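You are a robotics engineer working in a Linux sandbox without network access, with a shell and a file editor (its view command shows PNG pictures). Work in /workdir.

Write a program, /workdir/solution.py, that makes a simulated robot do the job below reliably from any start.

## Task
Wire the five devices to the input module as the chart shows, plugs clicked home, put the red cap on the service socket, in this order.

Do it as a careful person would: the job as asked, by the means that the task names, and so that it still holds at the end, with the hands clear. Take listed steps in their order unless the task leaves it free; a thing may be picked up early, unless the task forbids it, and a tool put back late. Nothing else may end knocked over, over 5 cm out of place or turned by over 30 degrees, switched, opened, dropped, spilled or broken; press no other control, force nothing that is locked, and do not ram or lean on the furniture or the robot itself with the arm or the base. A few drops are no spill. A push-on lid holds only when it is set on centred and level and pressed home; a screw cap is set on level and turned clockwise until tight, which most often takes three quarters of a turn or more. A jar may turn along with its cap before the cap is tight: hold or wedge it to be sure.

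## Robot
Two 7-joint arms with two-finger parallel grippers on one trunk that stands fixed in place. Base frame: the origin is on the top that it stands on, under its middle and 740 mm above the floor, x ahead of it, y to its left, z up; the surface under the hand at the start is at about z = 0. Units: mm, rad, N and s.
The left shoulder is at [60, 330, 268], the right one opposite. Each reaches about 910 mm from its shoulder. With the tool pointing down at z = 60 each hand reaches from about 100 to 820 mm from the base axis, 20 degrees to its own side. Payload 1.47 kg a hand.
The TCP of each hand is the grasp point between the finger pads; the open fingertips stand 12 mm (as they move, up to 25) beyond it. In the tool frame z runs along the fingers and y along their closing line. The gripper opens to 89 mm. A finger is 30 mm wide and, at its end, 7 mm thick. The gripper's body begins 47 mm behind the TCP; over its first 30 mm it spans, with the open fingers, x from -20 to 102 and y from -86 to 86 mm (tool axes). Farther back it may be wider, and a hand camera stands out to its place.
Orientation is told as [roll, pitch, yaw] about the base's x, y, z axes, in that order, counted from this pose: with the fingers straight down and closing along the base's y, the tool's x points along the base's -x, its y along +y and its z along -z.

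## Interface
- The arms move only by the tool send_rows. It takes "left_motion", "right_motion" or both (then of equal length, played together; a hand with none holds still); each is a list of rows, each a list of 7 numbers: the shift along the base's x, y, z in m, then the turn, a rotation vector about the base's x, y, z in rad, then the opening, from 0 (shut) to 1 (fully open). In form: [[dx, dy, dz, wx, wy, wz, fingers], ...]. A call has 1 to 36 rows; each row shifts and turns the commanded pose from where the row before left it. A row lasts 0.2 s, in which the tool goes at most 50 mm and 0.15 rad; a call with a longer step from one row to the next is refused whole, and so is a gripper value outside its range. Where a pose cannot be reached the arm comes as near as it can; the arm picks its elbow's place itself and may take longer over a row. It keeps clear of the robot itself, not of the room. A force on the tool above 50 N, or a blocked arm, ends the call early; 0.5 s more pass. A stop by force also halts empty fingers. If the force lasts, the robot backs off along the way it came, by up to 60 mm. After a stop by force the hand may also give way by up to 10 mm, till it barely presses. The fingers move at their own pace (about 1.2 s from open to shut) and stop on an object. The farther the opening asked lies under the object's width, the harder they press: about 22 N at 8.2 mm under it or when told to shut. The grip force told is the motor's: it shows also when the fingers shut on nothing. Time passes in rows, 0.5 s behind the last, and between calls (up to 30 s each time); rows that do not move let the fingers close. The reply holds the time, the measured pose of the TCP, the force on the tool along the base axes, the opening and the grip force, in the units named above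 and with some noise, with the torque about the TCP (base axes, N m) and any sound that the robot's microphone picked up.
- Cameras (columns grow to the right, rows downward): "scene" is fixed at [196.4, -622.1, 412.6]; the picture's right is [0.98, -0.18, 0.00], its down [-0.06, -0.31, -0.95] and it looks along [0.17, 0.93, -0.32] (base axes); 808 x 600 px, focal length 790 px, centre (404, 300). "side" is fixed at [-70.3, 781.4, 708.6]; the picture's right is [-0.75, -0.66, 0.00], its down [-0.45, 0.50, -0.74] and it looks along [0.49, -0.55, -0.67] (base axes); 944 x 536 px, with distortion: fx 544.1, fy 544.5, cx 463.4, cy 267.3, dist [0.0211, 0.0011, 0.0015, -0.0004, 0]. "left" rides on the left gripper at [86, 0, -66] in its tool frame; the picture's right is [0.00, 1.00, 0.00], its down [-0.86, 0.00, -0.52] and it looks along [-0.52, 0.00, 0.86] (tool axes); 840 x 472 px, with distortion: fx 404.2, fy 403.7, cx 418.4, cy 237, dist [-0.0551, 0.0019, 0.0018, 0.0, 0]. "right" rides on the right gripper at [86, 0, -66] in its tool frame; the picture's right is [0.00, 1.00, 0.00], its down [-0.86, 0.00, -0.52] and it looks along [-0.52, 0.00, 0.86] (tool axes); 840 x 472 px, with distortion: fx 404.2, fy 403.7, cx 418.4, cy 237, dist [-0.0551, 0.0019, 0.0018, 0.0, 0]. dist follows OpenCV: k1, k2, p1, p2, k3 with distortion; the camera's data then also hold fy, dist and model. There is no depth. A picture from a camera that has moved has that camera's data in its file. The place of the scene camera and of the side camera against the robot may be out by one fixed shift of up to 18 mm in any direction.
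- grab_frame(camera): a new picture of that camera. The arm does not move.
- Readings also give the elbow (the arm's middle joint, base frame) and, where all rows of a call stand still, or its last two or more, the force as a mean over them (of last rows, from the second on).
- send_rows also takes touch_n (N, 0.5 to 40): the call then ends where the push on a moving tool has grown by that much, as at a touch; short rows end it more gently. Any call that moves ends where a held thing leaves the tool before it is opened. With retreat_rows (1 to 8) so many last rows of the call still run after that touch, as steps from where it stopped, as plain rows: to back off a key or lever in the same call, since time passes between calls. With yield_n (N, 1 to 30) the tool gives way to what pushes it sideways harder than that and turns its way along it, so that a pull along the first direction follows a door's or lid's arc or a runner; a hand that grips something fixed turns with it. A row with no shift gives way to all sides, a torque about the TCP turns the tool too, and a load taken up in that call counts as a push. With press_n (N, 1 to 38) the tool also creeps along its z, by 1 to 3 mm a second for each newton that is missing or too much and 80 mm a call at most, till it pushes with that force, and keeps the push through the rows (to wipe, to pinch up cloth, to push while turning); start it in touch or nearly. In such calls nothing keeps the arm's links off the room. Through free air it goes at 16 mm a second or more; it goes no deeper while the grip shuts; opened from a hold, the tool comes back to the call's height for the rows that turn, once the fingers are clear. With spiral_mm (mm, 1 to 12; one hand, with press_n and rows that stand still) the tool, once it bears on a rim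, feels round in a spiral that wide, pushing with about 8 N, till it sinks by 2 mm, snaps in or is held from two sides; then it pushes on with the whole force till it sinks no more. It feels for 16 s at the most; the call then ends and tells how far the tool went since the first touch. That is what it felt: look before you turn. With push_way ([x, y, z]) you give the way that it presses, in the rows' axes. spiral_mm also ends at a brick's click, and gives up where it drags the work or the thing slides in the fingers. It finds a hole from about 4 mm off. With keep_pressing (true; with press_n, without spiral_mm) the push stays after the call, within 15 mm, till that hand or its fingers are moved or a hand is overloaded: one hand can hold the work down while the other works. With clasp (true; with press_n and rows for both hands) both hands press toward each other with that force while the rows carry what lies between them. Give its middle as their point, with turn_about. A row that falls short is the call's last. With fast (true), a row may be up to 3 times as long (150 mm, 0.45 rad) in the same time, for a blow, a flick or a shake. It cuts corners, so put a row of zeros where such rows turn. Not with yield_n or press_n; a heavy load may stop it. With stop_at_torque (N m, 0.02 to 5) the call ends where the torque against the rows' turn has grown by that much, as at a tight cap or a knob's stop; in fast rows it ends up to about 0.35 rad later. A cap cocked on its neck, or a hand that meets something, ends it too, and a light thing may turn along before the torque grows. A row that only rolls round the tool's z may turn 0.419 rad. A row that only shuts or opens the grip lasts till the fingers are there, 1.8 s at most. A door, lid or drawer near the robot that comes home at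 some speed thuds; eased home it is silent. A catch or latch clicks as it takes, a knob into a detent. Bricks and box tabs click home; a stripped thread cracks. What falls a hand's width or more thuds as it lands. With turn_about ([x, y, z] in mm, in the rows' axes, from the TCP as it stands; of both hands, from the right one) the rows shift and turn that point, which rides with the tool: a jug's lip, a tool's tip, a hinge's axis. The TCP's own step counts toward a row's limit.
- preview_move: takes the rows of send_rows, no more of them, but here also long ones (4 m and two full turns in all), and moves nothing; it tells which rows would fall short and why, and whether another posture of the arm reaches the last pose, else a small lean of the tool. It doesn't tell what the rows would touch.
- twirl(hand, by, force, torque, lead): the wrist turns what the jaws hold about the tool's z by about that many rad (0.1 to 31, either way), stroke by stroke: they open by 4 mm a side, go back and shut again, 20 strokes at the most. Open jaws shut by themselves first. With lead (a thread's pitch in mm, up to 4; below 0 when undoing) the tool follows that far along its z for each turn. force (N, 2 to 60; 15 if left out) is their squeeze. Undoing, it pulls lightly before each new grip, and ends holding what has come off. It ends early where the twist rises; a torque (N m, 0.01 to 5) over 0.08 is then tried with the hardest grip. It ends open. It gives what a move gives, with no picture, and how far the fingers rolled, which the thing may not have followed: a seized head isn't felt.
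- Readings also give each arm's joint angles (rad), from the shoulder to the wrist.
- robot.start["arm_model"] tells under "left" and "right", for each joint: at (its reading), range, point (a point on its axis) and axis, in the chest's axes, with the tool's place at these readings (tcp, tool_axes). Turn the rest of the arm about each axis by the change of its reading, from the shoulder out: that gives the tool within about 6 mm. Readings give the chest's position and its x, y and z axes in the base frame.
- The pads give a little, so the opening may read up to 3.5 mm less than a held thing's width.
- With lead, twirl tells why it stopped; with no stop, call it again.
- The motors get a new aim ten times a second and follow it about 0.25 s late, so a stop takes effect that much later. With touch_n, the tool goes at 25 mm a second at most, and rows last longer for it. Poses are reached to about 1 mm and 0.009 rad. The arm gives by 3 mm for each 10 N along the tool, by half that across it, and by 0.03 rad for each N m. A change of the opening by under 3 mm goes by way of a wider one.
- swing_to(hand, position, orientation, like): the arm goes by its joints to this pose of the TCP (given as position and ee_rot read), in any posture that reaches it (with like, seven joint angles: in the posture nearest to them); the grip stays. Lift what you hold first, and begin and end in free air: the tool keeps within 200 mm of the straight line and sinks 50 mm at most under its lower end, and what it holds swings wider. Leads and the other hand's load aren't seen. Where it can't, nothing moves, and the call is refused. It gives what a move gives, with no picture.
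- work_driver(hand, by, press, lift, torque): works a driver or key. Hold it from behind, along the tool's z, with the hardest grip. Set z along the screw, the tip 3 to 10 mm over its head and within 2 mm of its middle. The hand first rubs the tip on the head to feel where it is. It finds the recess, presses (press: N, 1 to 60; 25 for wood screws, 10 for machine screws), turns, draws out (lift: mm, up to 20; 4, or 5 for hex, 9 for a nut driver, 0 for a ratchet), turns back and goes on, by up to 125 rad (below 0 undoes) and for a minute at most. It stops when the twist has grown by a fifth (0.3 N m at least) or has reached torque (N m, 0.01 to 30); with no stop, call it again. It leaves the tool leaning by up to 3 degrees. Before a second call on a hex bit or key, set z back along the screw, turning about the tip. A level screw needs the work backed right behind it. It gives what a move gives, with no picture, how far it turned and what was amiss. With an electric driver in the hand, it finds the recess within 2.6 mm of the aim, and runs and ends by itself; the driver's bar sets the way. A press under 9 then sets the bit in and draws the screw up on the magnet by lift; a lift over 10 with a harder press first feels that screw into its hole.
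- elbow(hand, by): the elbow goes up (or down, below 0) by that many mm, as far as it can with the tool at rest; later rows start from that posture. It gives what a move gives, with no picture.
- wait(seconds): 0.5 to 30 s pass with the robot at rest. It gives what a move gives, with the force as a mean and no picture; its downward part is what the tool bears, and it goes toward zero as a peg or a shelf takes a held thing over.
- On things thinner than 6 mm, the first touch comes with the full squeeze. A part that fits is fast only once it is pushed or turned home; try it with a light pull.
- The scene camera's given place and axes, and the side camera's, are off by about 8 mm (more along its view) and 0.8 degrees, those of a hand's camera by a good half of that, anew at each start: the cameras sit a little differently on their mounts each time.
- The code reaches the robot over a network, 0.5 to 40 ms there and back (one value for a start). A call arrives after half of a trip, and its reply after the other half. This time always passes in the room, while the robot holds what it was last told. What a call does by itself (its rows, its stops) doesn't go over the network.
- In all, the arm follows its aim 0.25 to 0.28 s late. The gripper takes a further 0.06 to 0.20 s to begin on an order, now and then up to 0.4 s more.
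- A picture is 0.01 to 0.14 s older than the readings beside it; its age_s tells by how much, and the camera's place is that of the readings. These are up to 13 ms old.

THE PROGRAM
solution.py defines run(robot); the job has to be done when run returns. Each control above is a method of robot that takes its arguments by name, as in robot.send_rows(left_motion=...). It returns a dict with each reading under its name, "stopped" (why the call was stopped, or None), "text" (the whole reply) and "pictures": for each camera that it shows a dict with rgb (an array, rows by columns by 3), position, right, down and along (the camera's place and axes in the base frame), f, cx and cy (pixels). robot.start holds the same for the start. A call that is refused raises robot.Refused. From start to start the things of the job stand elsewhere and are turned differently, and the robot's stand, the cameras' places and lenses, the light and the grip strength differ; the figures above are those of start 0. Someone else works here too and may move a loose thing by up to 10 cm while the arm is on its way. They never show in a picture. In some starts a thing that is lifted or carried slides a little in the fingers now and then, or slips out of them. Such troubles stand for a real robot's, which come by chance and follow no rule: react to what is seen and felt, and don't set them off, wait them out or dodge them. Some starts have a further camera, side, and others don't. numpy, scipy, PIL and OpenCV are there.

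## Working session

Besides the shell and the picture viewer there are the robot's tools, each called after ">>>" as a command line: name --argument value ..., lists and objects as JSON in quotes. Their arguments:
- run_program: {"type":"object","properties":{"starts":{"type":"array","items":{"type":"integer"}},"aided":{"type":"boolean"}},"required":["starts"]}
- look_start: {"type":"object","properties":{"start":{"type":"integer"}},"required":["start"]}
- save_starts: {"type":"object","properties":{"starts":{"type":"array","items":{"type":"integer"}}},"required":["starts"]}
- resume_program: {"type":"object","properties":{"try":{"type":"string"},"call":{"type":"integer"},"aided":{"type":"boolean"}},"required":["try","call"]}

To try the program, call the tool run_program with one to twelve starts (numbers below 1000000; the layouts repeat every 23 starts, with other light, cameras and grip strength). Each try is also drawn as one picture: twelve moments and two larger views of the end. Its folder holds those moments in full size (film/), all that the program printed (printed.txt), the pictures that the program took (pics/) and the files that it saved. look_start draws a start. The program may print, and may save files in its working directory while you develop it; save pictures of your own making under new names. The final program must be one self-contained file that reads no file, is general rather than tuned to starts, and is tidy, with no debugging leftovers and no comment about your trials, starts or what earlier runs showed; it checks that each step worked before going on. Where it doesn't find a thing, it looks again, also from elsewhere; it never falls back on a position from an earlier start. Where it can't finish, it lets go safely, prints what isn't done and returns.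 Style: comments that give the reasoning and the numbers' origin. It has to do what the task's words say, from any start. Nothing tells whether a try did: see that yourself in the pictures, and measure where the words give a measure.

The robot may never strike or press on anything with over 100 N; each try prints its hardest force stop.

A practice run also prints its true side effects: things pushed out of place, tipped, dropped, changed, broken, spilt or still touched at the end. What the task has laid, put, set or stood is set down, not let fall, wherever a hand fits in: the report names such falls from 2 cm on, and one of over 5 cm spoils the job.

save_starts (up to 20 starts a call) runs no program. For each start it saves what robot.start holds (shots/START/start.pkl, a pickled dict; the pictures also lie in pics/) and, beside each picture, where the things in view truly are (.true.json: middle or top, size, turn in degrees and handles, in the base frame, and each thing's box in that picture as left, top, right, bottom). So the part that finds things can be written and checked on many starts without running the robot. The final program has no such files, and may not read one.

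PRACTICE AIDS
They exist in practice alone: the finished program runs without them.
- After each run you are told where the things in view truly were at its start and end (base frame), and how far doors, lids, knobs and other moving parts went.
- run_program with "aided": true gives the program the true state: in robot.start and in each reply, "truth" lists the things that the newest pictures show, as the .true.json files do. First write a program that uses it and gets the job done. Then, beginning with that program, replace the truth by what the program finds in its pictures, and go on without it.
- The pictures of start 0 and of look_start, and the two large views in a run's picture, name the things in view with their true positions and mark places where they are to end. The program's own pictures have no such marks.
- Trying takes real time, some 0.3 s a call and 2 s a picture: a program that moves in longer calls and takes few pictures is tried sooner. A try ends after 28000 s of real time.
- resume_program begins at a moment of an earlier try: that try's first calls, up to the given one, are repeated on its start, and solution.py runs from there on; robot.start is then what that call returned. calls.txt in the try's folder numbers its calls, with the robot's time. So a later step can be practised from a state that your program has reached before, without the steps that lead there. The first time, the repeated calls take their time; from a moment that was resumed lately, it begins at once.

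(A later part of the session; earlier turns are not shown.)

View /workdir/v/a.png

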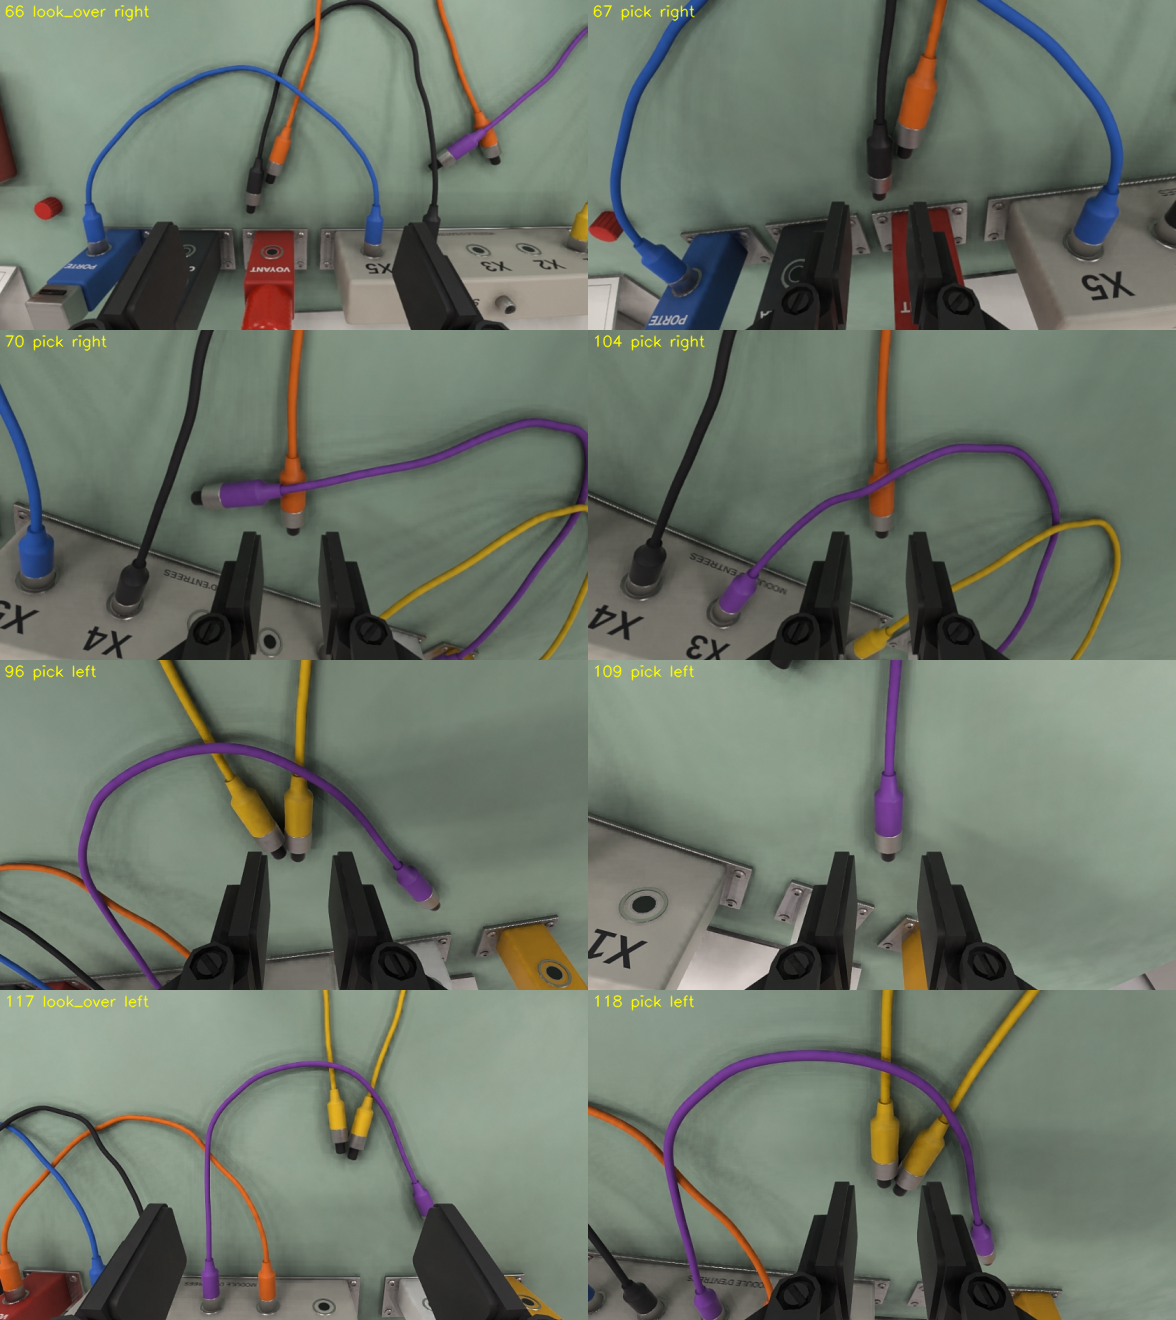

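```bash
cd /workdir && ls && cat build.sh && wc -l src/*.py dev_tail.py && cat src/10_head.py src/20_view.py
```

```text
__pycache__
aided.py
ba0.py
build.sh
cal006.pkl
chk.py
col.py
det.sh
dev_tail.py
e1.py
e2.py
exp1.py
kin.py
lib0.py
m2.py
mont.py
pics
pp.py
runs
shots
show.py
solution.py
src
start0
t_cal.py
t_cap.py
t_clear.py
t_cov.py
t_h.py
t_map.py
t_plan.py
t_plug.py
t_plug2.py
t_prof.py
t_st.py
v
#!/bin/sh
cd /workdir; cat src/*.py > solution.py
[ "$1" = final ] || cat dev_tail.py >> solution.py
python3 -m py_compile solution.py
  104 src/10_head.py
  248 src/20_view.py
  243 src/30_find.py
  111 src/40_plan.py
  196 src/50_hand.py
  150 src/60_grasp.py
  496 src/70_job.py
   67 dev_tail.py
 1615 total
"""Wire five devices to the input module as the chart shows, then cap the service socket.

Each hand first finds the row of sockets and calibrates its camera on them. All further work
is done in the station's frame: origin on the table under socket X3, x into the sockets, y to
the left along the row, z up. Units are mm and N; angles are degrees unless they are joints.
"""
import contextlib
import functools
import itertools
from dataclasses import dataclass

import cv2
import numpy as np
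from scipy.optimize import least_squares
from scipy.spatial.transform import Rotation

# ---------------------------------------------------------------- the job and its parts

# The wiring chart: each lead with its socket on the module and its device.
CHART = {
    "yellow": ("X1", "RIDEAU"),
    "orange": ("X2", "VOYANT"),
    "purple": ("X3", "CAPTEUR"),
    "black": ("X4", "CAMERA"),
    "blue": ("X5", "PORTE"),
}

# The module and the devices are screwed down in one row with their faces flush. Their
# measures were triangulated from hand-camera pictures; where the row stands is found anew.
SOCKET_Y = {"RIDEAU": 290, "CAPTEUR": 200, "X1": 100, "X2": 50, "X3": 0, "X4": -50, "X5": -100,
            "VOYANT": -190, "CAMERA": -270, "PORTE": -350}
SOCKET_Z = 45.0
HOLE_R = 4.6
HOUSINGS = (  # middle y, half width, height; all are about 46 deep
    (290, 18, 208), (200, 17, 119), (0, 131, 87), (-190, 20, 137), (-270, 23, 122), (-350, 17, 110))
HOUSING_DEPTH = 46
FOOT_MARGIN = (4, 15, 4)  # the foot plates: how far they stand out ahead and sideways, their height
CAP_HOME = np.array([22.0, 0.0, 93.3])  # the middle of the cap when it is on the service socket
SERVICE_LENGTH = 10.0

# A plug is a solid of revolution. Places along its axis count from its middle toward the nose.
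TAIL, NECK, SHOULDER, NUT, NUT_FRONT, NOSE = -28.5, -19.5, -15.5, 5.5, 17.5, 28.5
TAIL_R, NECK_R, BODY_R, NUT_R, NOSE_R, CABLE_R = 3.3, 4.2, 7.25, 7.5, 4.4, 2.2
CABLE_LENGTH = 355.0
CAP_R, CAP_HEIGHT = 9.3, 15.4

# Colours, after the table's is scaled to TABLE_RGB: the hue, how far it may stray, and the
# saturation of a pixel that is half plastic and half table, which is where an edge lies.
TABLE_RGB = np.array([0.88, 1.0, 0.86], np.float32)
HUES = {"red": (2, 11, 0.5), "orange": (22, 11, 0.56), "yellow": (46, 13, 0.58),
        "blue": (218, 20, 0.44), "purple": (280, 30, 0.3)}

AHEAD, LEFT, UP = np.eye(3)


class Trouble(Exception):
    """A step did not work out; the caller may try it afresh."""


class OutOfReach(Trouble):
    """An arm stopped short of where it was sent."""


def unit(v):
    return v / np.linalg.norm(v, axis=-1, keepdims=True)


def turn(axis, degrees):
    return Rotation.from_rotvec(np.radians(degrees) * np.asarray(axis, float)).as_matrix()


def ramp(value, zero, one):
    return np.clip((value - zero) / (one - zero), 0, 1)


def socket_point(name):
    return np.array([0.0, SOCKET_Y[name], SOCKET_Z])


@dataclass
class Plug:
    """Where a plug is: its middle and the unit vector toward its nose."""
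    centre: np.ndarray
    axis: np.ndarray
    score: float = 0.0

    @property
    def heading(self):
        return np.degrees(np.arctan2(self.axis[1], self.axis[0]))

    @property
    def pitch(self):
        """Above zero with the nose up."""
        return np.degrees(np.arcsin(self.axis[2]))

    def at(self, s):
        return self.centre + s * self.axis


def seated(socket):
    """A plug that is home has its nut against the face."""
    return Plug(socket_point(socket) - NUT_FRONT * AHEAD, AHEAD)


# ---------------------------------------------------------------- pictures

CAMERA_IN_TOOL = np.array([86.0, 0.0, -66.0])
CAMERA_AXES_IN_TOOL = turn(LEFT, -31.16) @ turn(UP, 90)  # columns: right, down, along
OWN, BLACK, DIM, OPEN = range(4)  # layers: a lead's colour, black, not metal, not behind a finger


def box_corners(xs, ys, zs):
    return np.array(list(itertools.product(xs, ys, zs)), float)


class View:
    """A hand camera's picture with the camera's corrected place in the station's frame."""

    def __init__(self, picture, gap, calibration):
        self.rgb = picture["rgb"].astype(np.float32)
        self.gap = gap
        self.focal = np.array([picture["f"], picture.get("fy", picture["f"])])
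        self.middle = np.array([picture["cx"], picture["cy"]])
        self.dist = np.array(picture.get("dist", np.zeros(5)), float)
        self.told_eye = np.array(picture["position"], float)
        axes = np.array([picture["right"], picture["down"], picture["along"]]).T
        self.told_axes = Rotation.from_matrix(axes).as_matrix()
        self.maps = {}
        self.place(calibration)

    def place(self, calibration):
        """Apply a calibration: mount shift (3), mount turn (3), station origin (3), station yaw."""
        to_station = turn(UP, -calibration[9])
        told_eye = to_station @ (self.told_eye - calibration[6:9])
        told_axes = to_station @ self.told_axes
        self.eye = told_eye + told_axes @ calibration[:3]
        self.axes = told_axes @ turn(calibration[3:6], 1)
        self.tool_axes = told_axes @ CAMERA_AXES_IN_TOOL.T
        self.tcp = told_eye - self.tool_axes @ CAMERA_IN_TOOL

    def project(self, points):
        q = (points - self.eye) @ self.axes
        depth = np.maximum(q[..., 2], 1.0)
        # The lens model folds back far outside the picture, so such points are held off it.
        x, y = np.clip(q[..., 0] / depth, -2, 2), np.clip(q[..., 1] / depth, -1.2, 1.2)
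        k1, k2, p1, p2, k3 = self.dist
        r2 = x * x + y * y
        radial = 1 + r2 * (k1 + r2 * (k2 + r2 * k3))
        bent = np.stack([x * radial + 2 * p1 * x * y + p2 * (r2 + 2 * x * x),
                         y * radial + p1 * (r2 + 2 * y * y) + 2 * p2 * x * y], -1)
        return bent * self.focal + self.middle

    def sample(self, image, points):
        """The image's values where these points appear; zero outside the picture."""
        pixels = self.project(points).astype(np.float32)
        grid = pixels.reshape(-1, pixels.shape[-2], 2)
        values = cv2.remap(image, grid, None, cv2.INTER_LINEAR)
        return values.reshape(points.shape[:-1] + image.shape[2:])

    def slide_to_height(self, point, z):
        """The point at height z that hides, or is hidden by, the given one."""
        return self.eye + (point - self.eye) * (z - self.eye[2]) / (point[2] - self.eye[2])

    def outline(self, corners, margin=0):
        """Mask of the picture that a convex solid covers."""
        mask = np.zeros(self.rgb.shape[:2], np.uint8)
        hull = cv2.convexHull(self.project(corners).round().astype(np.int32))
        cv2.fillConvexPoly(mask, hull, 1)
        if margin:
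            cv2.polylines(mask, [hull], True, 1, 2 * margin)
        return mask > 0

    def open_view(self):
        """1 where the hand's own fingers do not hide the scene."""
        hidden = np.zeros(self.rgb.shape[:2], bool)
        tip = fingertip_reach(self.gap)
        for side in (-1, 1):
            inner = self.gap / 2 - 1
            pad = box_corners((-16, 16), (side * inner, side * (inner + 12)), (tip, tip - 40))
            link = box_corners((-15, 15), (side * inner, side * (inner + 24)), (tip - 33, tip - 70))
            for part in (pad, link):
                hidden |= self.outline(self.tcp + part @ self.tool_axes.T, 3)
        return (~hidden).astype(np.float32)

    def open_table(self):
        """1 where neither the fingers nor the housings, which share the leads' colours, show."""
        hidden = self.open_view == 0
        for y, half, height in HOUSINGS:
            for z in range(0, height, 30):  # in slices, as the lens bends long edges
                for edge in np.arange(y - half, y + half, 45):
                    hidden |= self.outline(box_corners(
                        (0, HOUSING_DEPTH), (edge, min(edge + 45, y + half)), (z, min(z + 30, height))), 1)
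        return (~hidden).astype(np.float32)

    def grey(self):
        return self.rgb.mean(2)

    def balanced(self):
        """The picture scaled so that the green table top has the colour TABLE_RGB."""
        red, green, blue = self.rgb[::4, ::4].reshape(-1, 3).T
        table = (green > 1.02 * red) & (green > 1.05 * blue) & (green > 50)
        if table.sum() < 200:
            raise Trouble("the table is not in the picture")
        return self.rgb * TABLE_RGB / np.float32([np.median(c[table]) for c in (red, green, blue)])

    def hsv(self):
        return cv2.split(cv2.cvtColor(cv2.GaussianBlur(self.balanced, (0, 0), 0.6), cv2.COLOR_RGB2HSV))

    def colour(self, name):
        """How much each pixel looks like this colour, from 0 to 1."""
        if name not in self.maps:
            hue, saturation, value = self.hsv
            if name == "black":
                # Black plastic has about 0.3 of the table's brightness. Shadows can be nearly as
                # dark, but keep the table's excess of green, 0.13.
                red, green, blue = cv2.split(cv2.GaussianBlur(self.balanced, (0, 0), 0.8))
                greenness = (green - (red + blue) / 2) / (green + 0.05)
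                likeness = (ramp(value, 0.8, 0.36) * ramp(greenness, 0.11, 0.055)
                            * ramp(saturation * value, 0.17, 0.1))
            else:
                middle, stray, edge = HUES[name]
                off = np.abs((hue - middle + 180) % 360 - 180)
                likeness = (ramp(off, 1.3 * stray, 0.8 * stray)
                            * ramp(saturation * value / (value + 0.02), edge - 0.19, edge + 0.19))
            self.maps[name] = likeness.astype(np.float32)
        return self.maps[name]

    def layers(self, lead):
        """The maps OWN, BLACK, DIM and OPEN, stacked for one look-up."""
        if (lead, "layers") not in self.maps:
            dim = ramp(self.balanced.min(2), 0.55, 0.1)  # any plastic, as against the bright nut
            self.maps[lead, "layers"] = np.dstack([self.colour(lead), self.colour("black"), dim, self.open_view])
        return self.maps[lead, "layers"]

    def shows(self, point, margin=12):
        """Whether the point and its surroundings are in the picture, clear of the fingers."""
        around = point + box_corners((-margin, margin), (-margin, margin), (0,))
        return self.sample(self.open_view, around).mean() > 0.7

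    def shows_well(self, point, margin=12):
        """Whether it is also near the picture's middle column, where little hides it."""
        return abs(point[1] - self.eye[1]) < 170 and self.shows(point, margin)


def fingertip_reach(gap):
    """How far the fingertips stand beyond the TCP; the fingers swing forward as they shut."""
    return 24.5 - 12.5 * (gap / 89) ** 2.3


def plane_grid(origin, along_rows, rows, along_columns, columns):
    return (np.asarray(origin, float) + np.asarray(rows)[:, None, None] * along_rows
            + np.asarray(columns)[None, :, None] * along_columns)


def peaks(response, floor, spacing):
    """Rows and columns of the local maxima above a floor, the strongest first."""
    top = cv2.dilate(response, np.ones((2 * spacing + 1, 2 * spacing + 1), np.uint8))
    rows, columns = np.nonzero((response >= top) & (response > floor))
    found = []
    for k in np.argsort(-response[rows, columns]):
        if all(max(abs(rows[k] - r), abs(columns[k] - c)) > spacing for r, c in found):
            found.append((rows[k], columns[k]))
    return found


# ---------------------------------------------------------------- sockets and calibration

def hole_contrast(view, points):
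    """How much brighter than a point of the face its rim is, in the rim's darkest direction."""
    angles = np.radians(np.arange(0, 360, 45))[:, None]
    around = np.cos(angles) * LEFT + np.sin(angles) * UP
    at = lambda radius: np.array([view.sample(view.grey, points + radius * a) for a in around])
    inside = at(2.3).mean(0)
    rim = np.maximum(at(5.3), at(6.5)).min(0)
    seen = np.min([view.sample(view.open_view, points + 7 * a) for a in around], 0)
    return (seen * (rim - inside) / (rim + inside + 10)).astype(np.float32)


def centre_hole(view, point):
    """The middle of the hole near this point of the face, from a circle fitted to its edge."""
    angles = np.radians(np.arange(0, 360, 15))
    around = np.cos(angles)[:, None] * LEFT + np.sin(angles)[:, None] * UP
    radii = np.arange(2.8, 6.5, 0.1)
    terms = np.c_[around[:, 1:], np.ones(len(angles))]
    for _ in range(3):
        profile = view.sample(view.grey, point + around[:, None] * radii[:, None])
        edge = radii[np.gradient(cv2.blur(profile, (7, 1)), axis=1).argmax(1)]
        dy, dz, radius = fit = np.linalg.lstsq(terms, edge, rcond=None)[0]
        point = point + dy * LEFT + dz * UP
    is_round = np.std(edge - terms @ fit) < 0.35 and abs(radius - HOLE_R) < 0.8
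    return point if is_round else None


def find_hole(view, socket, reach):
    """Where this socket's hole shows on the face, if it does within reach of its expected place."""
    offsets = np.arange(-reach, reach + 0.1, 0.5)
    grid = plane_grid(socket_point(socket), UP, offsets, LEFT, offsets)
    contrast = hole_contrast(view, grid)
    best = np.unravel_index(contrast.argmax(), contrast.shape)
    return centre_hole(view, grid[best]) if contrast[best] > 0.12 else None


def match_socket_row(view):
    """Shift and yaw that lay the row of sockets on the holes seen, or None.

    The view's frame need only be roughly the station's: holes are sought on a wide band of its
    face plane and then slid along their rays to the known height of the sockets.
    """
    grid = plane_grid((0, 0, 0), UP, np.arange(-20.0, 110), LEFT, np.arange(-600.0, 600))
    found = peaks(hole_contrast(view, grid), 0.15, 6)[:30]
    holes = np.array([complex(*view.slide_to_height(grid[k], SOCKET_Z)[:2]) for k in found])
    row = 1j * np.array(list(SOCKET_Y.values()))
    best_count, best = 5.5, None  # the module's five holes alone would match one place off, too
    for a, b in itertools.permutations(holes, 2):
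        for u, v in itertools.combinations(row, 2):
            factor = (a - b) / (u - v)
            if abs(abs(factor) - 1) < 0.08 and abs(np.angle(factor)) < 0.3:
                misses = np.abs(a + factor * (row - u) - holes[:, None]).min(0)
                count = ramp(misses, 8, 3).sum()
                if count > best_count:
                    best_count, best = count, (a - factor * u, np.degrees(np.angle(factor)))
    return None if best is None else (np.array([best[0].real, best[0].imag, 0]), best[1])


def adjust(calibration, sightings):
    """Camera mount and station place that best explain all holes seen, with the rms in px."""
    def misses(guess):
        out = []
        for view, points, pixels in sightings:
            view.place(guess)
            out.append((view.project(points) - pixels).ravel())
        # Weak priors, for 0.3 px of noise: mounts are off by about 5 mm and 0.5 degrees, and
        # the station stands on the robot's own top.
        return np.concatenate(out + [guess[:3] * 0.3 / 5, guess[3:6] * 0.3 / 0.5, guess[8:9] * 0.3 / 0.5])

    fit = least_squares(misses, calibration, loss="soft_l1", f_scale=0.5)
    return fit.x, np.sqrt(np.mean(misses(fit.x) ** 2))


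def sight_sockets(view, reach):
    """(view, points, pixels) of the holes that show, for adjust()."""
    holes = {name: find_hole(view, name, reach) for name in SOCKET_Y}
    names = [name for name in holes if holes[name] is not None]
    return (view, np.array([socket_point(name) for name in names]).reshape(-1, 3),
            view.project(np.array([holes[name] for name in names]).reshape(-1, 3)))
```

```bash
cd /workdir && cat src/30_find.py
```

```text
# ---------------------------------------------------------------- plugs

# The edges of a plug that a picture is probed for, measured on rectified pictures. Points of the
# outline, taken on both sides, are (place, radius, slope of the profile, layer of the picture);
# points of rims across the plug are (place, radius, angle from the camera's side, layer).
BODY_SIDES = [(s, 7.1, 0, OWN) for s in (-14, -10, -6, -2, 3)]
SHOULDER_SIDES = [(-15.4, 7.0, 0.35, OWN), (-16.5, 6.35, 0.76, OWN), (-18, 5.2, 0.76, OWN)]
TAIL_SIDES = [(-24, 3.6, 0.1, OWN), (-27, 3.25, 0.1, OWN), (-33, 2.0, 0, OWN)]
RIM_ANGLES = (-45, -32, -19, -6, 6, 19, 32, 45)
LYING_EDGES = (np.array(BODY_SIDES + SHOULDER_SIDES + TAIL_SIDES + [(25, 4.0, 0, BLACK)]),
               np.array([(5.1, BODY_R, angle, OWN) for angle in RIM_ANGLES]
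                        + [(28.2, 3.4, angle, BLACK) for angle in RIM_ANGLES[::2]]))
# A held plug is seen from behind: the nut hides the nose, the pads mirror the body's sides, and
# the outline runs round the body's rear rim, which takes in all slopes up to the shoulder's.
HELD_EDGES = (np.array([(-16.5, 7.0, slope, OWN) for slope in (0.1, 0.3, 0.42, 0.55)]
                       + [(TAIL, 3.2, slope, OWN) for slope in (0.3, 0.45, 0.55)]
                       + [BODY_SIDES[-1], TAIL_SIDES[0], (-35, 2.1, 0, OWN)]),
              np.array([(5.8, BODY_R, angle, DIM) for angle in RIM_ANGLES]))


def edge_match(view, lead, centres, axes, probe, held=False):
    """How well the picture shows a plug in each of these poses, from about 0 to 1.

    Each edge point counts the colour just inside it less the colour just outside.
    """
    sides, rims = HELD_EDGES if held else LYING_EDGES
    toward = unit(view.eye - centres)
    across = unit(np.cross(axes, toward))
    facing = np.cross(across, axes)
    lean = ((axes * toward).sum(1) / (facing * toward).sum(1))[:, None]
    triples = lambda *parts: np.stack(np.broadcast_arrays(*parts), -1)

    s, radius, slope, side_layer = np.tile(sides, (2, 1)).T
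    cos = np.clip(slope * lean, -0.9, 0.9)  # a cone's outline wanders round it in a slant view
    sin = np.sqrt(1 - cos ** 2) * np.repeat([1, -1], len(sides))
    side_points, side_outward = triples(s, radius * cos, radius * sin), unit(triples(-slope, cos, sin))

    s, radius, angle, rim_layer = rims.T
    # Seen from ahead, it is the far half of the nose's rim that stands out.
    cos = np.cos(np.radians(angle)) * np.where((lean > 0) & (s > NUT_FRONT), -1, 1)
    rim_points = triples(s, radius * cos, radius * np.sin(np.radians(angle)))
    rim_outward = triples(np.minimum(np.hypot(1, lean), 2), 0 * cos, 0)

    frames = np.stack([axes, facing, across], 1)
    points = centres[:, None] + np.concatenate([side_points, rim_points], 1) @ frames
    outward = probe * np.concatenate([side_outward, rim_outward], 1) @ frames
    inside, outside = (view.sample(view.layers(lead), points + way * outward) for way in (-1, 1))
    layer = np.concatenate([side_layer, rim_layer]).astype(int)
    steps = (inside - outside)[:, np.arange(len(layer)), layer]
    return (steps if held else steps * np.minimum(inside, outside)[..., OPEN]).mean(1)


def pointing(heading, pitch):
    heading, pitch = np.radians(heading), np.radians(pitch)
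    return np.stack([np.cos(heading) * np.cos(pitch), np.sin(heading) * np.cos(pitch),
                     np.sin(pitch) + 0 * heading], -1)


def climb(merit, start, spread, rounds=10):
    """Cross-entropy search. The merit gets a batch of guesses and a probe distance that shrinks."""
    random = np.random.default_rng(0)
    best, scatter = np.array(start, float), np.diag(np.square(spread))
    for probe in np.geomspace(2.0, 0.6, rounds):
        guesses = random.multivariate_normal(best, scatter, 200, method="eigh")
        elite = guesses[np.argsort(merit(guesses, probe))[-20:]]
        scatter = 0.3 * scatter + 0.7 * (elite - best).T @ (elite - best) / len(elite)
        best = elite.mean(0)
    return best


def lying_misfit(centres, axes):
    """A plug cannot sink into the table, and mostly it lies flat on it."""
    lowest = centres[:, 2] - NUT_R + np.minimum(NUT_FRONT * axes[:, 2], SHOULDER * axes[:, 2])
    return (0.02 * np.maximum(-lowest - 0.5, 0) + 0.004 * np.minimum(np.abs(lowest), 5)
            + 0.4 * np.minimum(np.abs(axes[:, 2]), 0.08))


def fit_plug(views, lead, guess, spread=(2, 2, 2, 6, 4)):
    """The pose near the guess that agrees best with the pictures."""
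    def match(poses, probe):
        axes = pointing(poses[:, 3], poses[:, 4])
        return np.mean([edge_match(view, lead, poses[:, :3], axes, probe) for view in views], 0)

    def merit(poses, probe):
        return match(poses, probe) - lying_misfit(poses[:, :3], pointing(poses[:, 3], poses[:, 4]))

    pose = climb(merit, [*guess.centre, guess.heading, guess.pitch], spread)
    return Plug(pose[:3], pointing(*pose[3:]), match(pose[None], 1.3)[0])


def fit_held_plug(view, lead, expected):
    """The pose of the plug between the pads, which may have pitched and slid since the grasp.

    The pads fix its side and heading. One picture tells little of its distance from the camera,
    so of the poses that look alike the one that has slid least is taken.
    """
    across = view.tool_axes[:, 1]
    up = np.cross(expected.axis, across) * np.sign(np.cross(expected.axis, across)[2])
    frame = np.array([expected.axis, across, up])

    def poses(changes):
        return expected.centre + changes[:, :3] @ frame, pointing(changes[:, 3], changes[:, 4]) @ frame

    def merit(changes, probe):
        slide = np.sqrt(1 + changes[:, 0] ** 2 + 4 * changes[:, 2] ** 2)
        return edge_match(view, lead, *poses(changes), probe, held=True) - 0.004 * slide

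    starts = [(ahead, 0, 0, 0, pitch) for ahead in (-6, 0, 6) for pitch in (-12, 0, 12)]
    found = np.array([climb(merit, start, (2.5, 0.6, 1.5, 1, 5)) for start in starts])
    centre, axis = poses(found[[merit(found, 0.8).argmax()]])
    return Plug(centre[0], axis[0], edge_match(view, lead, centre, axis, 1.0, held=True)[0])


BENCH_X, BENCH_Y = np.arange(-350.0, 40), np.arange(-520.0, 480)  # where loose things may lie


def disc_mean(image, radius):
    disc = cv2.getStructuringElement(cv2.MORPH_ELLIPSE, (2 * radius + 1, 2 * radius + 1))
    return cv2.filter2D(image, -1, disc / np.float32(disc.sum()))


def from_above(view, name, z):
    """A colour's map of the bench at 1 px to the mm, true to scale for things at height z."""
    return view.sample(view.colour(name) * view.open_table, plane_grid((0, 0, z), AHEAD, BENCH_X, LEFT, BENCH_Y))


def find_plugs(views, lead):
    """All plugs of this lead that the pictures show, the surest first."""
    plugs = []
    for view in views:
        # A disc of 11 mm fits into a plug's body, while a cable fills only half of it.
        for row, column in peaks(disc_mean(from_above(view, lead, 10), 5), 0.62, 9)[:6]:
            spot = np.array([BENCH_X[row], BENCH_Y[column], 10])
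            if any(np.linalg.norm(view.slide_to_height(spot, p.centre[2]) - p.at(-5)) < 12 for p in plugs):
                continue
            seeing = [other for other in views if other.shows(spot)] or [view]
            heights = (7.5, 12, 18, 25, 32, 39, SOCKET_Z) if len(seeing) > 1 else (7.5,)
            z, heading, s = np.array(list(itertools.product(heights, range(0, 360, 10), (-10, -7, -4, -1)))).T
            axes = pointing(heading, 0)
            centres = view.slide_to_height(spot, z[:, None]) - s[:, None] * axes
            match = np.mean([edge_match(other, lead, centres, axes, 2.5) for other in seeing], 0)
            k = np.argmax(match - lying_misfit(centres, axes))
            if match[k] > 0.2:
                plug = fit_plug(seeing, lead, Plug(centres[k], axes[k]))
                if plug.score > 0.3:
                    plugs.append(plug)
    plugs.sort(key=lambda plug: -plug.score)
    return [plug for k, plug in enumerate(plugs)
            if all(np.linalg.norm(plug.centre - surer.centre) > 15 for surer in plugs[:k])]


def seating(views, lead, socket):
    """How far the plug stands out of its socket: inf if it is not there, None if that is hidden."""
    home = seated(socket)
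    seeing = [view for view in views if view.shows(home.at(-8), 10)]
    if not seeing:
        return None
    out, sag, side = np.array(list(itertools.product(np.arange(-3, 12, 0.5), range(-3, 16, 3), (-6, -3, 0, 3, 6)))).T
    axes = pointing(side, sag)
    centres = socket_point(socket) - (NUT_FRONT + out[:, None]) * axes
    match = np.mean([edge_match(view, lead, centres, axes, 1.2) for view in seeing], 0)
    # One picture cannot tell a plug that stands out from one that sags; a plug that is home does neither.
    best = np.argmax(match - 0.004 * (np.abs(out) + np.abs(sag) + np.abs(side)))
    return out[best] if match[best] > 0.3 else np.inf


def find_stacking(views):
    """Pairs (upper, lower) of leads that cross: the upper one fills a gap in the lower one."""
    def stroke(length, degrees):
        kernel = np.zeros((length, length), np.uint8)
        half = length // 2
        end = (half * pointing(degrees, 0)[:2]).round().astype(int)
        return cv2.line(kernel, (half - end).tolist(), (half + end).tolist(), 1)

    hides = dict.fromkeys(itertools.permutations(CHART, 2), 0)
    for view in views:
        masks = {lead: (from_above(view, lead, 5) > 0.4).astype(np.uint8) for lead in CHART}
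        for lower, mask in masks.items():
            bridged = np.zeros_like(mask)
            for degrees in range(0, 180, 12):
                along = cv2.morphologyEx(mask, cv2.MORPH_OPEN, stroke(15, degrees))
                bridged |= cv2.morphologyEx(along, cv2.MORPH_CLOSE, stroke(35, degrees))
            gaps = bridged > cv2.dilate(mask, np.ones((3, 3), np.uint8))
            for upper in set(CHART) - {lower}:
                hides[upper, lower] += int(masks[upper][gaps].sum())
    # A cable that crosses another hides at least 20 square mm of it.
    return {(a, b) for (a, b), area in hides.items() if area > max(15, hides[b, a])}


def clutter(views, leads, points):
    """How sure it is that one of these leads passes through each point: all views must agree."""
    open_to = np.array([view.sample(view.open_table, points) for view in views])
    shown = [np.array([view.sample(view.colour(lead), points) for view in views]) for lead in leads]
    return np.max([np.maximum(colour, 1 - open_to).min(0) for colour in shown], 0) * open_to.max(0)


# ---------------------------------------------------------------- the cap

def cap_match(view, centres, axes, probe):
    """How well the red in the picture ends on the outline of a cap in each of these poses."""
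    toward = unit(view.eye - centres)
    first = unit(np.cross(toward, (0.9, 0.1, -0.4)))
    angles = np.radians(np.arange(0, 360, 12))[:, None]
    outward = np.cos(angles) * first[:, None] + np.sin(angles) * np.cross(toward, first)[:, None]
    along = (outward * axes[:, None]).sum(2, keepdims=True)
    # In each direction the outline is made by the cylinder's point that lies farthest out.
    points = (centres[:, None] + CAP_HEIGHT / 2 * np.clip(20 * along, -1, 1) * axes[:, None]
              + CAP_R * unit(outward - 0.999 * along * axes[:, None]))
    inside, outside = (view.sample(view.colour("red"), points + way * probe * outward) for way in (-1, 1))
    return (inside - outside).mean(1)


def fit_cap(views, guess, firm=(0, 0, 0.01), across=LEFT, lean=0.0):
    """The pose near the guess that agrees best with the pictures.

    firm is what each mm away from the guess costs along x, y and z; with lean, the cap may also
    have turned by about so many degrees round the axis across.
    """
    def axes(changes):
        return Rotation.from_rotvec(np.radians(changes[:, 3:]) * across).apply(guess.axis)

    def match(changes, probe):
        return np.mean([cap_match(view, guess.centre + changes[:, :3], axes(changes), probe) for view in views], 0)

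    def merit(changes, probe):
        return match(changes, probe) - np.abs(changes) @ (*firm, 0.002)

    change = climb(merit, np.zeros(4), (2.5, 2, 2.5, lean), 12)[None]
    return Plug(guess.centre + change[0, :3], axes(change)[0], match(change, 1.3)[0])


def find_cap(views):
    """The cap on the bench, or None: a red spot with no more red around it, unlike the tray."""
    caps = []
    for view in views:
        red = from_above(view, "red", CAP_HEIGHT / 2)
        for row, column in peaks(disc_mean(red, 9) - disc_mean(red, 26), 0.45, 15)[:4]:
            spot = np.array([BENCH_X[row], BENCH_Y[column], CAP_HEIGHT / 2])
            seeing = [other for other in views if other.shows(spot)] or [view]
            caps.append(fit_cap(seeing, Plug(spot, UP), (0, 0, 0.01 if len(seeing) > 1 else 0.05)))
    return max((cap for cap in caps if cap.score > 0.55), key=lambda cap: cap.score, default=None)
```

```bash
cd /workdir && cat src/40_plan.py src/50_hand.py
```

```text
# ---------------------------------------------------------------- the order of the plugs
#
# The leads are light and stiff, and a seated plug pops out when some 5 N bear on its tail. So the
# order matters: a wired cable hangs over what lies before its socket, a lead that is lifted drags
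# the one on top of it, and a plug carried over the lead on top of its own twists the two together.
# Where no order avoids that, a plug is first staged: laid down before its own socket.

LYING, STAGED, WIRED = range(3)
LANE_X = -85.0  # plugs travel sideways with their middle here, the nose 10 mm behind wired tails


def staged(socket):
    return Plug(np.array([-80.0, SOCKET_Y[socket], NUT_R]), AHEAD)


def lead_course(first, second):
    """The lead from nose to nose, seen from above: a Bezier curve as long as the cable."""
    t = np.linspace(0, 1, 48)[:, None]
    handles = np.arange(10.0, 300, 5)[:, None, None]
    a, b = first.at(TAIL), second.at(TAIL)
    curves = ((1 - t) ** 3 * a + 3 * (1 - t) ** 2 * t * (a - handles * first.axis)
              + 3 * (1 - t) * t ** 2 * (b - handles * second.axis) + t ** 3 * b)
    lengths = np.linalg.norm(np.diff(curves, axis=1), axis=2).sum(1)
    body = np.array([[NOSE], [14], [0], [-14]])
    return np.vstack([first.at(body), curves[np.abs(lengths - CABLE_LENGTH).argmin()], second.at(body[::-1])])[:, :2]


def crossings(line, other):
    """Where along a polyline, from 0 to 1, another one crosses it."""
    line, other = line @ (1, 1j), other @ (1, 1j)
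    side = lambda a, b: ((b[None] - a[:-1, None]) * np.diff(a).conj()[:, None]).imag > 0
    first, second = side(line, other), side(other, line)
    crossed = (first[:, 1:] != first[:, :-1]) & (second[:, 1:] != second[:, :-1]).T
    return np.nonzero(crossed)[0] / (len(line) - 1)


def finger_cost(plug, course, wired):
    """How badly another lead, with these ends wired, is in the way of fingers that take this plug."""
    offset = course - plug.at(-6)[:2]
    along = unit(plug.axis[:2])
    # The open fingers cover 34 x 44 mm of the table; at the height of a socket they are wider.
    inside = np.minimum(17 - np.abs(offset @ along), 22 - np.abs(offset @ (-along[1], along[0])))
    run = np.concatenate([[0], np.cumsum(np.linalg.norm(np.diff(course, axis=0), axis=1))])
    from_end = np.array([run, run[-1] - run])
    on_plug, from_socket = from_end.min(0) < 50, np.where(np.array(wired)[:, None], from_end, np.inf).min(0)
    inside += np.where(on_plug, NUT_R, CABLE_R) + 8 * ramp(from_socket, 110, 60)
    weight = 3 + 5 * ramp(from_socket, 230, 130) + 8 * ramp(from_socket, 90, 60)
    return (weight * ramp(inside, -10, 8) ** 2).max()


def carry_path(start, goal):
    return np.array([start.centre[:2], (LANE_X, start.centre[1]), (LANE_X, goal.centre[1]), goal.centre[:2]])


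def plan_moves(plugs, wired, stacking):
    """For each move (socket, STAGED or WIRED) that can come next, the least cost of the whole job.

    plugs gives for every socket the plug meant for it. This is dynamic programming over the
    3^10 states of the ten plugs. The costs rank the risks: 1.5 for handling a plug once more,
    about 3 for disturbing a loose lead, 8 and more for bearing on a wired one.
    """
    sockets = [socket for pair in CHART.values() for socket in pair]
    leads = list(CHART)
    poses = [(plugs[socket], staged(socket), seated(socket)) for socket in sockets]
    pairs = list(itertools.product(range(3), repeat=2))
    courses = [{(a, b): lead_course(poses[2 * k][a], poses[2 * k + 1][b]) for a, b in pairs} for k in range(5)]

    @functools.cache
    def crossed(k, own, j, other):
        return crossings(courses[k][own], courses[j][other])

    @functools.cache
    def in_the_way(end, state, j, other):
        return finger_cost(poses[end][state], courses[j][other], [mode == WIRED for mode in other])

    def move_cost(end, start, goal):
        k, which = divmod(end, 2)
        total = np.full((1,) * 10, 1.5 * (goal == STAGED), np.float32)
        path = carry_path(poses[end][start], poses[end][goal])
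        for j in set(range(5)) - {k}:
            table = np.zeros((3, 3, 3), np.float32)
            for other in pairs:
                passes = len(crossings(path, courses[j][other])) > 0
                fingers = in_the_way(end, start, j, other) + (goal == STAGED) * in_the_way(end, goal, j, other)
                for mate in range(3):
                    before, after = (crossed(k, (mate, state) if which else (state, mate), j, other) for state in (start, goal))
                    over = passes or len(after) > len(before)
                    cost = fingers + 1.5 * over
                    if (leads[j], leads[k]) in stacking and len(before):
                        nearness = (before if which else 1 - before).max()
                        cost += 4 * over + 3 * nearness ** 2 * (other != (WIRED, WIRED))
                    table[(mate, *other)] = cost
            axes = (end ^ 1, 2 * j, 2 * j + 1)
            total = total + table.transpose(np.argsort(axes)).reshape([3 if axis in axes else 1 for axis in range(10)])
        return total

    moves = {(end, start, goal): move_cost(end, start, goal) for end in range(10) if sockets[end] not in wired
             for start, goal in itertools.combinations(range(3), 2)}
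    where = lambda end, state: (slice(None),) * end + (slice(state, state + 1),)
    remaining = np.full((3,) * 10, np.inf, np.float32)
    remaining[(WIRED,) * 10] = 0
    for _ in range(20):  # no plan has more moves
        for (end, start, goal), cost in moves.items():
            here = remaining[where(end, start)]
            np.minimum(here, cost + remaining[where(end, goal)], out=here)
    now = [WIRED if socket in wired else LYING for socket in sockets]
    at = lambda end, state: (*now[:end], state, *now[end + 1:])
    return {(sockets[end], goal): float(cost[at(end, 0)] + remaining[at(end, goal)])
            for (end, start, goal), cost in moves.items() if start == LYING}


# ---------------------------------------------------------------- the hands

FULL_GAP = 88.7
TOOL_DOWN = np.diag([-1.0, 1.0, -1.0])  # the tool's axes where its orientation reads zero
TRAVEL_Z = 175.0  # before the station nothing but the arms is nearly this high

# The last joint cannot pass the place where the hand heads the way of the forearm. So an arm has
# two postures, with the elbow outside or inside the hand, and changes between them by a swing.
# Each has: joint angles (the same for both arms), a resting place and the span of y that it serves
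# well, both in the base frame with y counted toward the arm's own side.
POSTURES = {
    "inward": ((1.05, -0.78, -0.36, 2.34, -0.25, 1.54, -2.35), (330, 380, 330), (-130, 380)),
    "outward": ((-0.95, -0.66, 0.16, 2.31, 0.1, 1.48, 2.32), (280, 520, 330), (330, 620)),
}


@dataclass
class Pose:
    """The TCP and the tool's axes, as columns."""
    tcp: np.ndarray
    axes: np.ndarray

    def moved(self, shift):
        return Pose(self.tcp + shift, self.axes)

    def at_height(self, z):
        return self.moved((z - self.tcp[2]) * UP)

    def to_tool(self, thing):
        return Plug((thing.centre - self.tcp) @ self.axes, thing.axis @ self.axes)

    def from_tool(self, thing):
        return Plug(self.tcp + self.axes @ thing.centre, self.axes @ thing.axis)


def aim(x, y, z, tilt=0, heading=0, roll=0):
    """A pose with the camera behind the fingers; with a tilt these point ahead as well as down."""
    return Pose(np.array([x, y, z], float), turn(UP, heading) @ turn(AHEAD, roll) @ turn(LEFT, -tilt) @ TOOL_DOWN)


def heard(reply, sound):
    return any(line.startswith("heard") and sound in line for line in reply["text"].splitlines())


class Hand:
    """One arm with its gripper and camera, addressed in the station's frame."""

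    def __init__(self, robot, name):
        self.robot, self.name = robot, name
        self.side = 1 if name == "left" else -1
        self.reply = robot.start
        self.gap = FULL_GAP
        self.calibration = np.zeros(10)
        self.pops = []  # where the hand was when a latch was heard to let go

    def reading(self, what):
        return np.array(self.reply[f"{self.name}_{what}"], float)

    @property
    def to_base(self):
        return turn(UP, self.calibration[9])

    def from_base(self, pose):
        return Pose((pose.tcp - self.calibration[6:9]) @ self.to_base, self.to_base.T @ pose.axes)

    @property
    def pose(self):
        axes = Rotation.from_euler("xyz", self.reading("ee_rot")).as_matrix() @ TOOL_DOWN
        return self.from_base(Pose(self.reading("position"), axes))

    @property
    def force(self):
        return self.reading("wrist_force") @ self.to_base

    @property
    def posture(self):
        return "inward" if self.reading("joint angles")[6] < 0 else "outward"

    def own_side(self, y):
        """A y of the station as the distance from the robot's middle toward this arm's side."""
        return self.side * (y + self.calibration[7])

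    def rows(self, way, step, swing):
        """Rows from the measured pose through the way's poses; so errors do not add up."""
        rows, here = [], self.pose
        for there in way:
            shift = self.to_base @ (there.tcp - here.tcp)
            spin = self.to_base @ Rotation.from_matrix(there.axes @ here.axes.T).as_rotvec()
            count = int(max(np.linalg.norm(shift) / step, np.linalg.norm(spin) / swing)) + 1
            rows += [[*(shift / count / 1000).tolist(), *(spin / count).tolist(), self.gap / FULL_GAP]] * count
            here = there
        return rows

    def reaches(self, *way):
        preview = self.robot.preview_move(**{f"{self.name}_motion": self.rows(way, 1000, 4)})
        return "fall short" not in preview["text"]

    def move(self, *way, gap=None, step=45, settle=2, **feel):
        """Go through these poses, then stand still for some rows. Only a touch may end it early.

        A long move misses its end by some 1.5 mm in each direction, a short one by half of that.
        """
        if gap is not None:
            self.gap = gap
        rows = self.rows(way, step, 0.14) + [[0] * 6 + [self.gap / FULL_GAP]] * settle
        for first in range(0, len(rows), 36):
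            self.reply = self.robot.send_rows(**{f"{self.name}_motion": rows[first:first + 36]}, **feel)
            if heard(self.reply, "pop"):
                self.pops.append(self.pose.tcp)
            stopped = self.reply["stopped"]
            if stopped and feel and "passed its limit" not in stopped and "left the tool" not in stopped:
                break
            if stopped:
                raise Trouble(stopped)
        if way and "out of reach" in self.reply["text"] and np.linalg.norm(self.pose.tcp - way[-1].tcp) > 4:
            raise OutOfReach(f"the {self.name} arm fell short")
        return self.reply

    def travel(self, goal, **options):
        """Go to a pose by way of the travelling height."""
        here = self.pose
        if np.linalg.norm(goal.tcp[:2] - here.tcp[:2]) < 40:
            return self.move(goal, **options)
        way = [pose.at_height(TRAVEL_Z) for pose in (here, goal) if pose.tcp[2] < TRAVEL_Z - 10]
        return self.move(*way, goal, **options)

    def resting_place(self, posture):
        x, y, z = POSTURES[posture][1]
        return aim(x, self.side * y, z)

    def park(self):
        place = self.from_base(self.resting_place(self.posture))
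        if np.linalg.norm(self.pose.tcp - place.tcp) > 20:
            self.travel(place, settle=0)

    def is_in(self, posture):
        """Whether the parked arm has this posture's very joint angles; the elbow drifts in use."""
        return np.abs(self.reading("joint angles") - POSTURES[posture][0]).max() < 0.25

    def take_posture(self, posture):
        self.park()
        if not self.is_in(posture):
            self.reply = self.robot.swing_to(hand=self.name, position=self.resting_place(posture).tcp.tolist(),
                                             orientation=[0, 0, 0], like=list(POSTURES[posture][0]))

    def look(self):
        picture = self.robot.grab_frame(camera=self.name)["pictures"][self.name]
        return View(picture, float(self.reading("opening")), self.calibration)

    def look_down(self, x, ys, z=TRAVEL_Z, tilt=-18, gap=FULL_GAP):
        """Pictures of the bench from above these places, or from as near as the posture allows."""
        low, high = POSTURES[self.posture][2]
        own = self.own_side(np.array(ys, float))
        # Closer than 300 mm ahead of the base the wrist meets its own shoulder, and nearer than
        # 75 mm to the faces the gripper's back would stand over the tallest device.
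        x = np.clip(x, -130, -75)
        ys = np.array(ys) + self.side * (max(low - 70 - own.min(), 0) + min(high + 50 - own.max(), 0))
        views = []
        for y in sorted(ys, key=lambda y: abs(y - self.pose.tcp[1])):
            with contextlib.suppress(OutOfReach):
                self.travel(aim(x, y, z, tilt), gap=gap)
            views.append(self.look())
        return views

    def calibrate(self, station):
        """Find the sockets, given a rough place of the station, and fit the camera's mount to them.

        Turning and tilting the hand between the pictures tells the mount's errors from the station's.
        """
        self.calibration[6:10] = station
        middle = self.side * np.clip(self.own_side(self.side * 60), -30, 170) - station[1]
        for x, aside, z in ((-160, 0, 200), (-150, -110, 220), (-150, 110, 220), (-130, -220, 260)):
            self.travel(aim(x, middle + self.side * aside, z, 22), gap=0)
            view = self.look()
            row = match_socket_row(view)
            if row:
                break
        else:
            raise Trouble(f"the {self.name} camera does not find the sockets")
        self.calibration[6:9] += self.to_base @ row[0]
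        self.calibration[9] += row[1]
        view.place(self.calibration)
        sightings = [sight_sockets(view, 12)]
        self.calibration, error = adjust(self.calibration, sightings)
        middle = self.side * np.clip(self.own_side(self.side * 40), -30, 190) - self.calibration[7]
        for x, aside, z, *angles in ((-115, -60, 115, 30, 25, 0), (-115, 60, 115, 30, -25, 0),
                                     (-85, 25, 90, 22, 0, 0), (-80, -25, TRAVEL_Z, -10, 0, 12 * self.side)):
            pose = aim(x, middle + aside, z, *angles)
            if self.reaches(pose):
                self.move(pose)
                sightings.append(sight_sockets(self.look(), 12 if len(sightings) < 3 else 6))
                self.calibration, error = adjust(self.calibration, sightings)
        if sum(len(points) for _, points, _ in sightings) < 15 or error > 0.8:
            raise Trouble(f"the {self.name} camera could not be calibrated")
```

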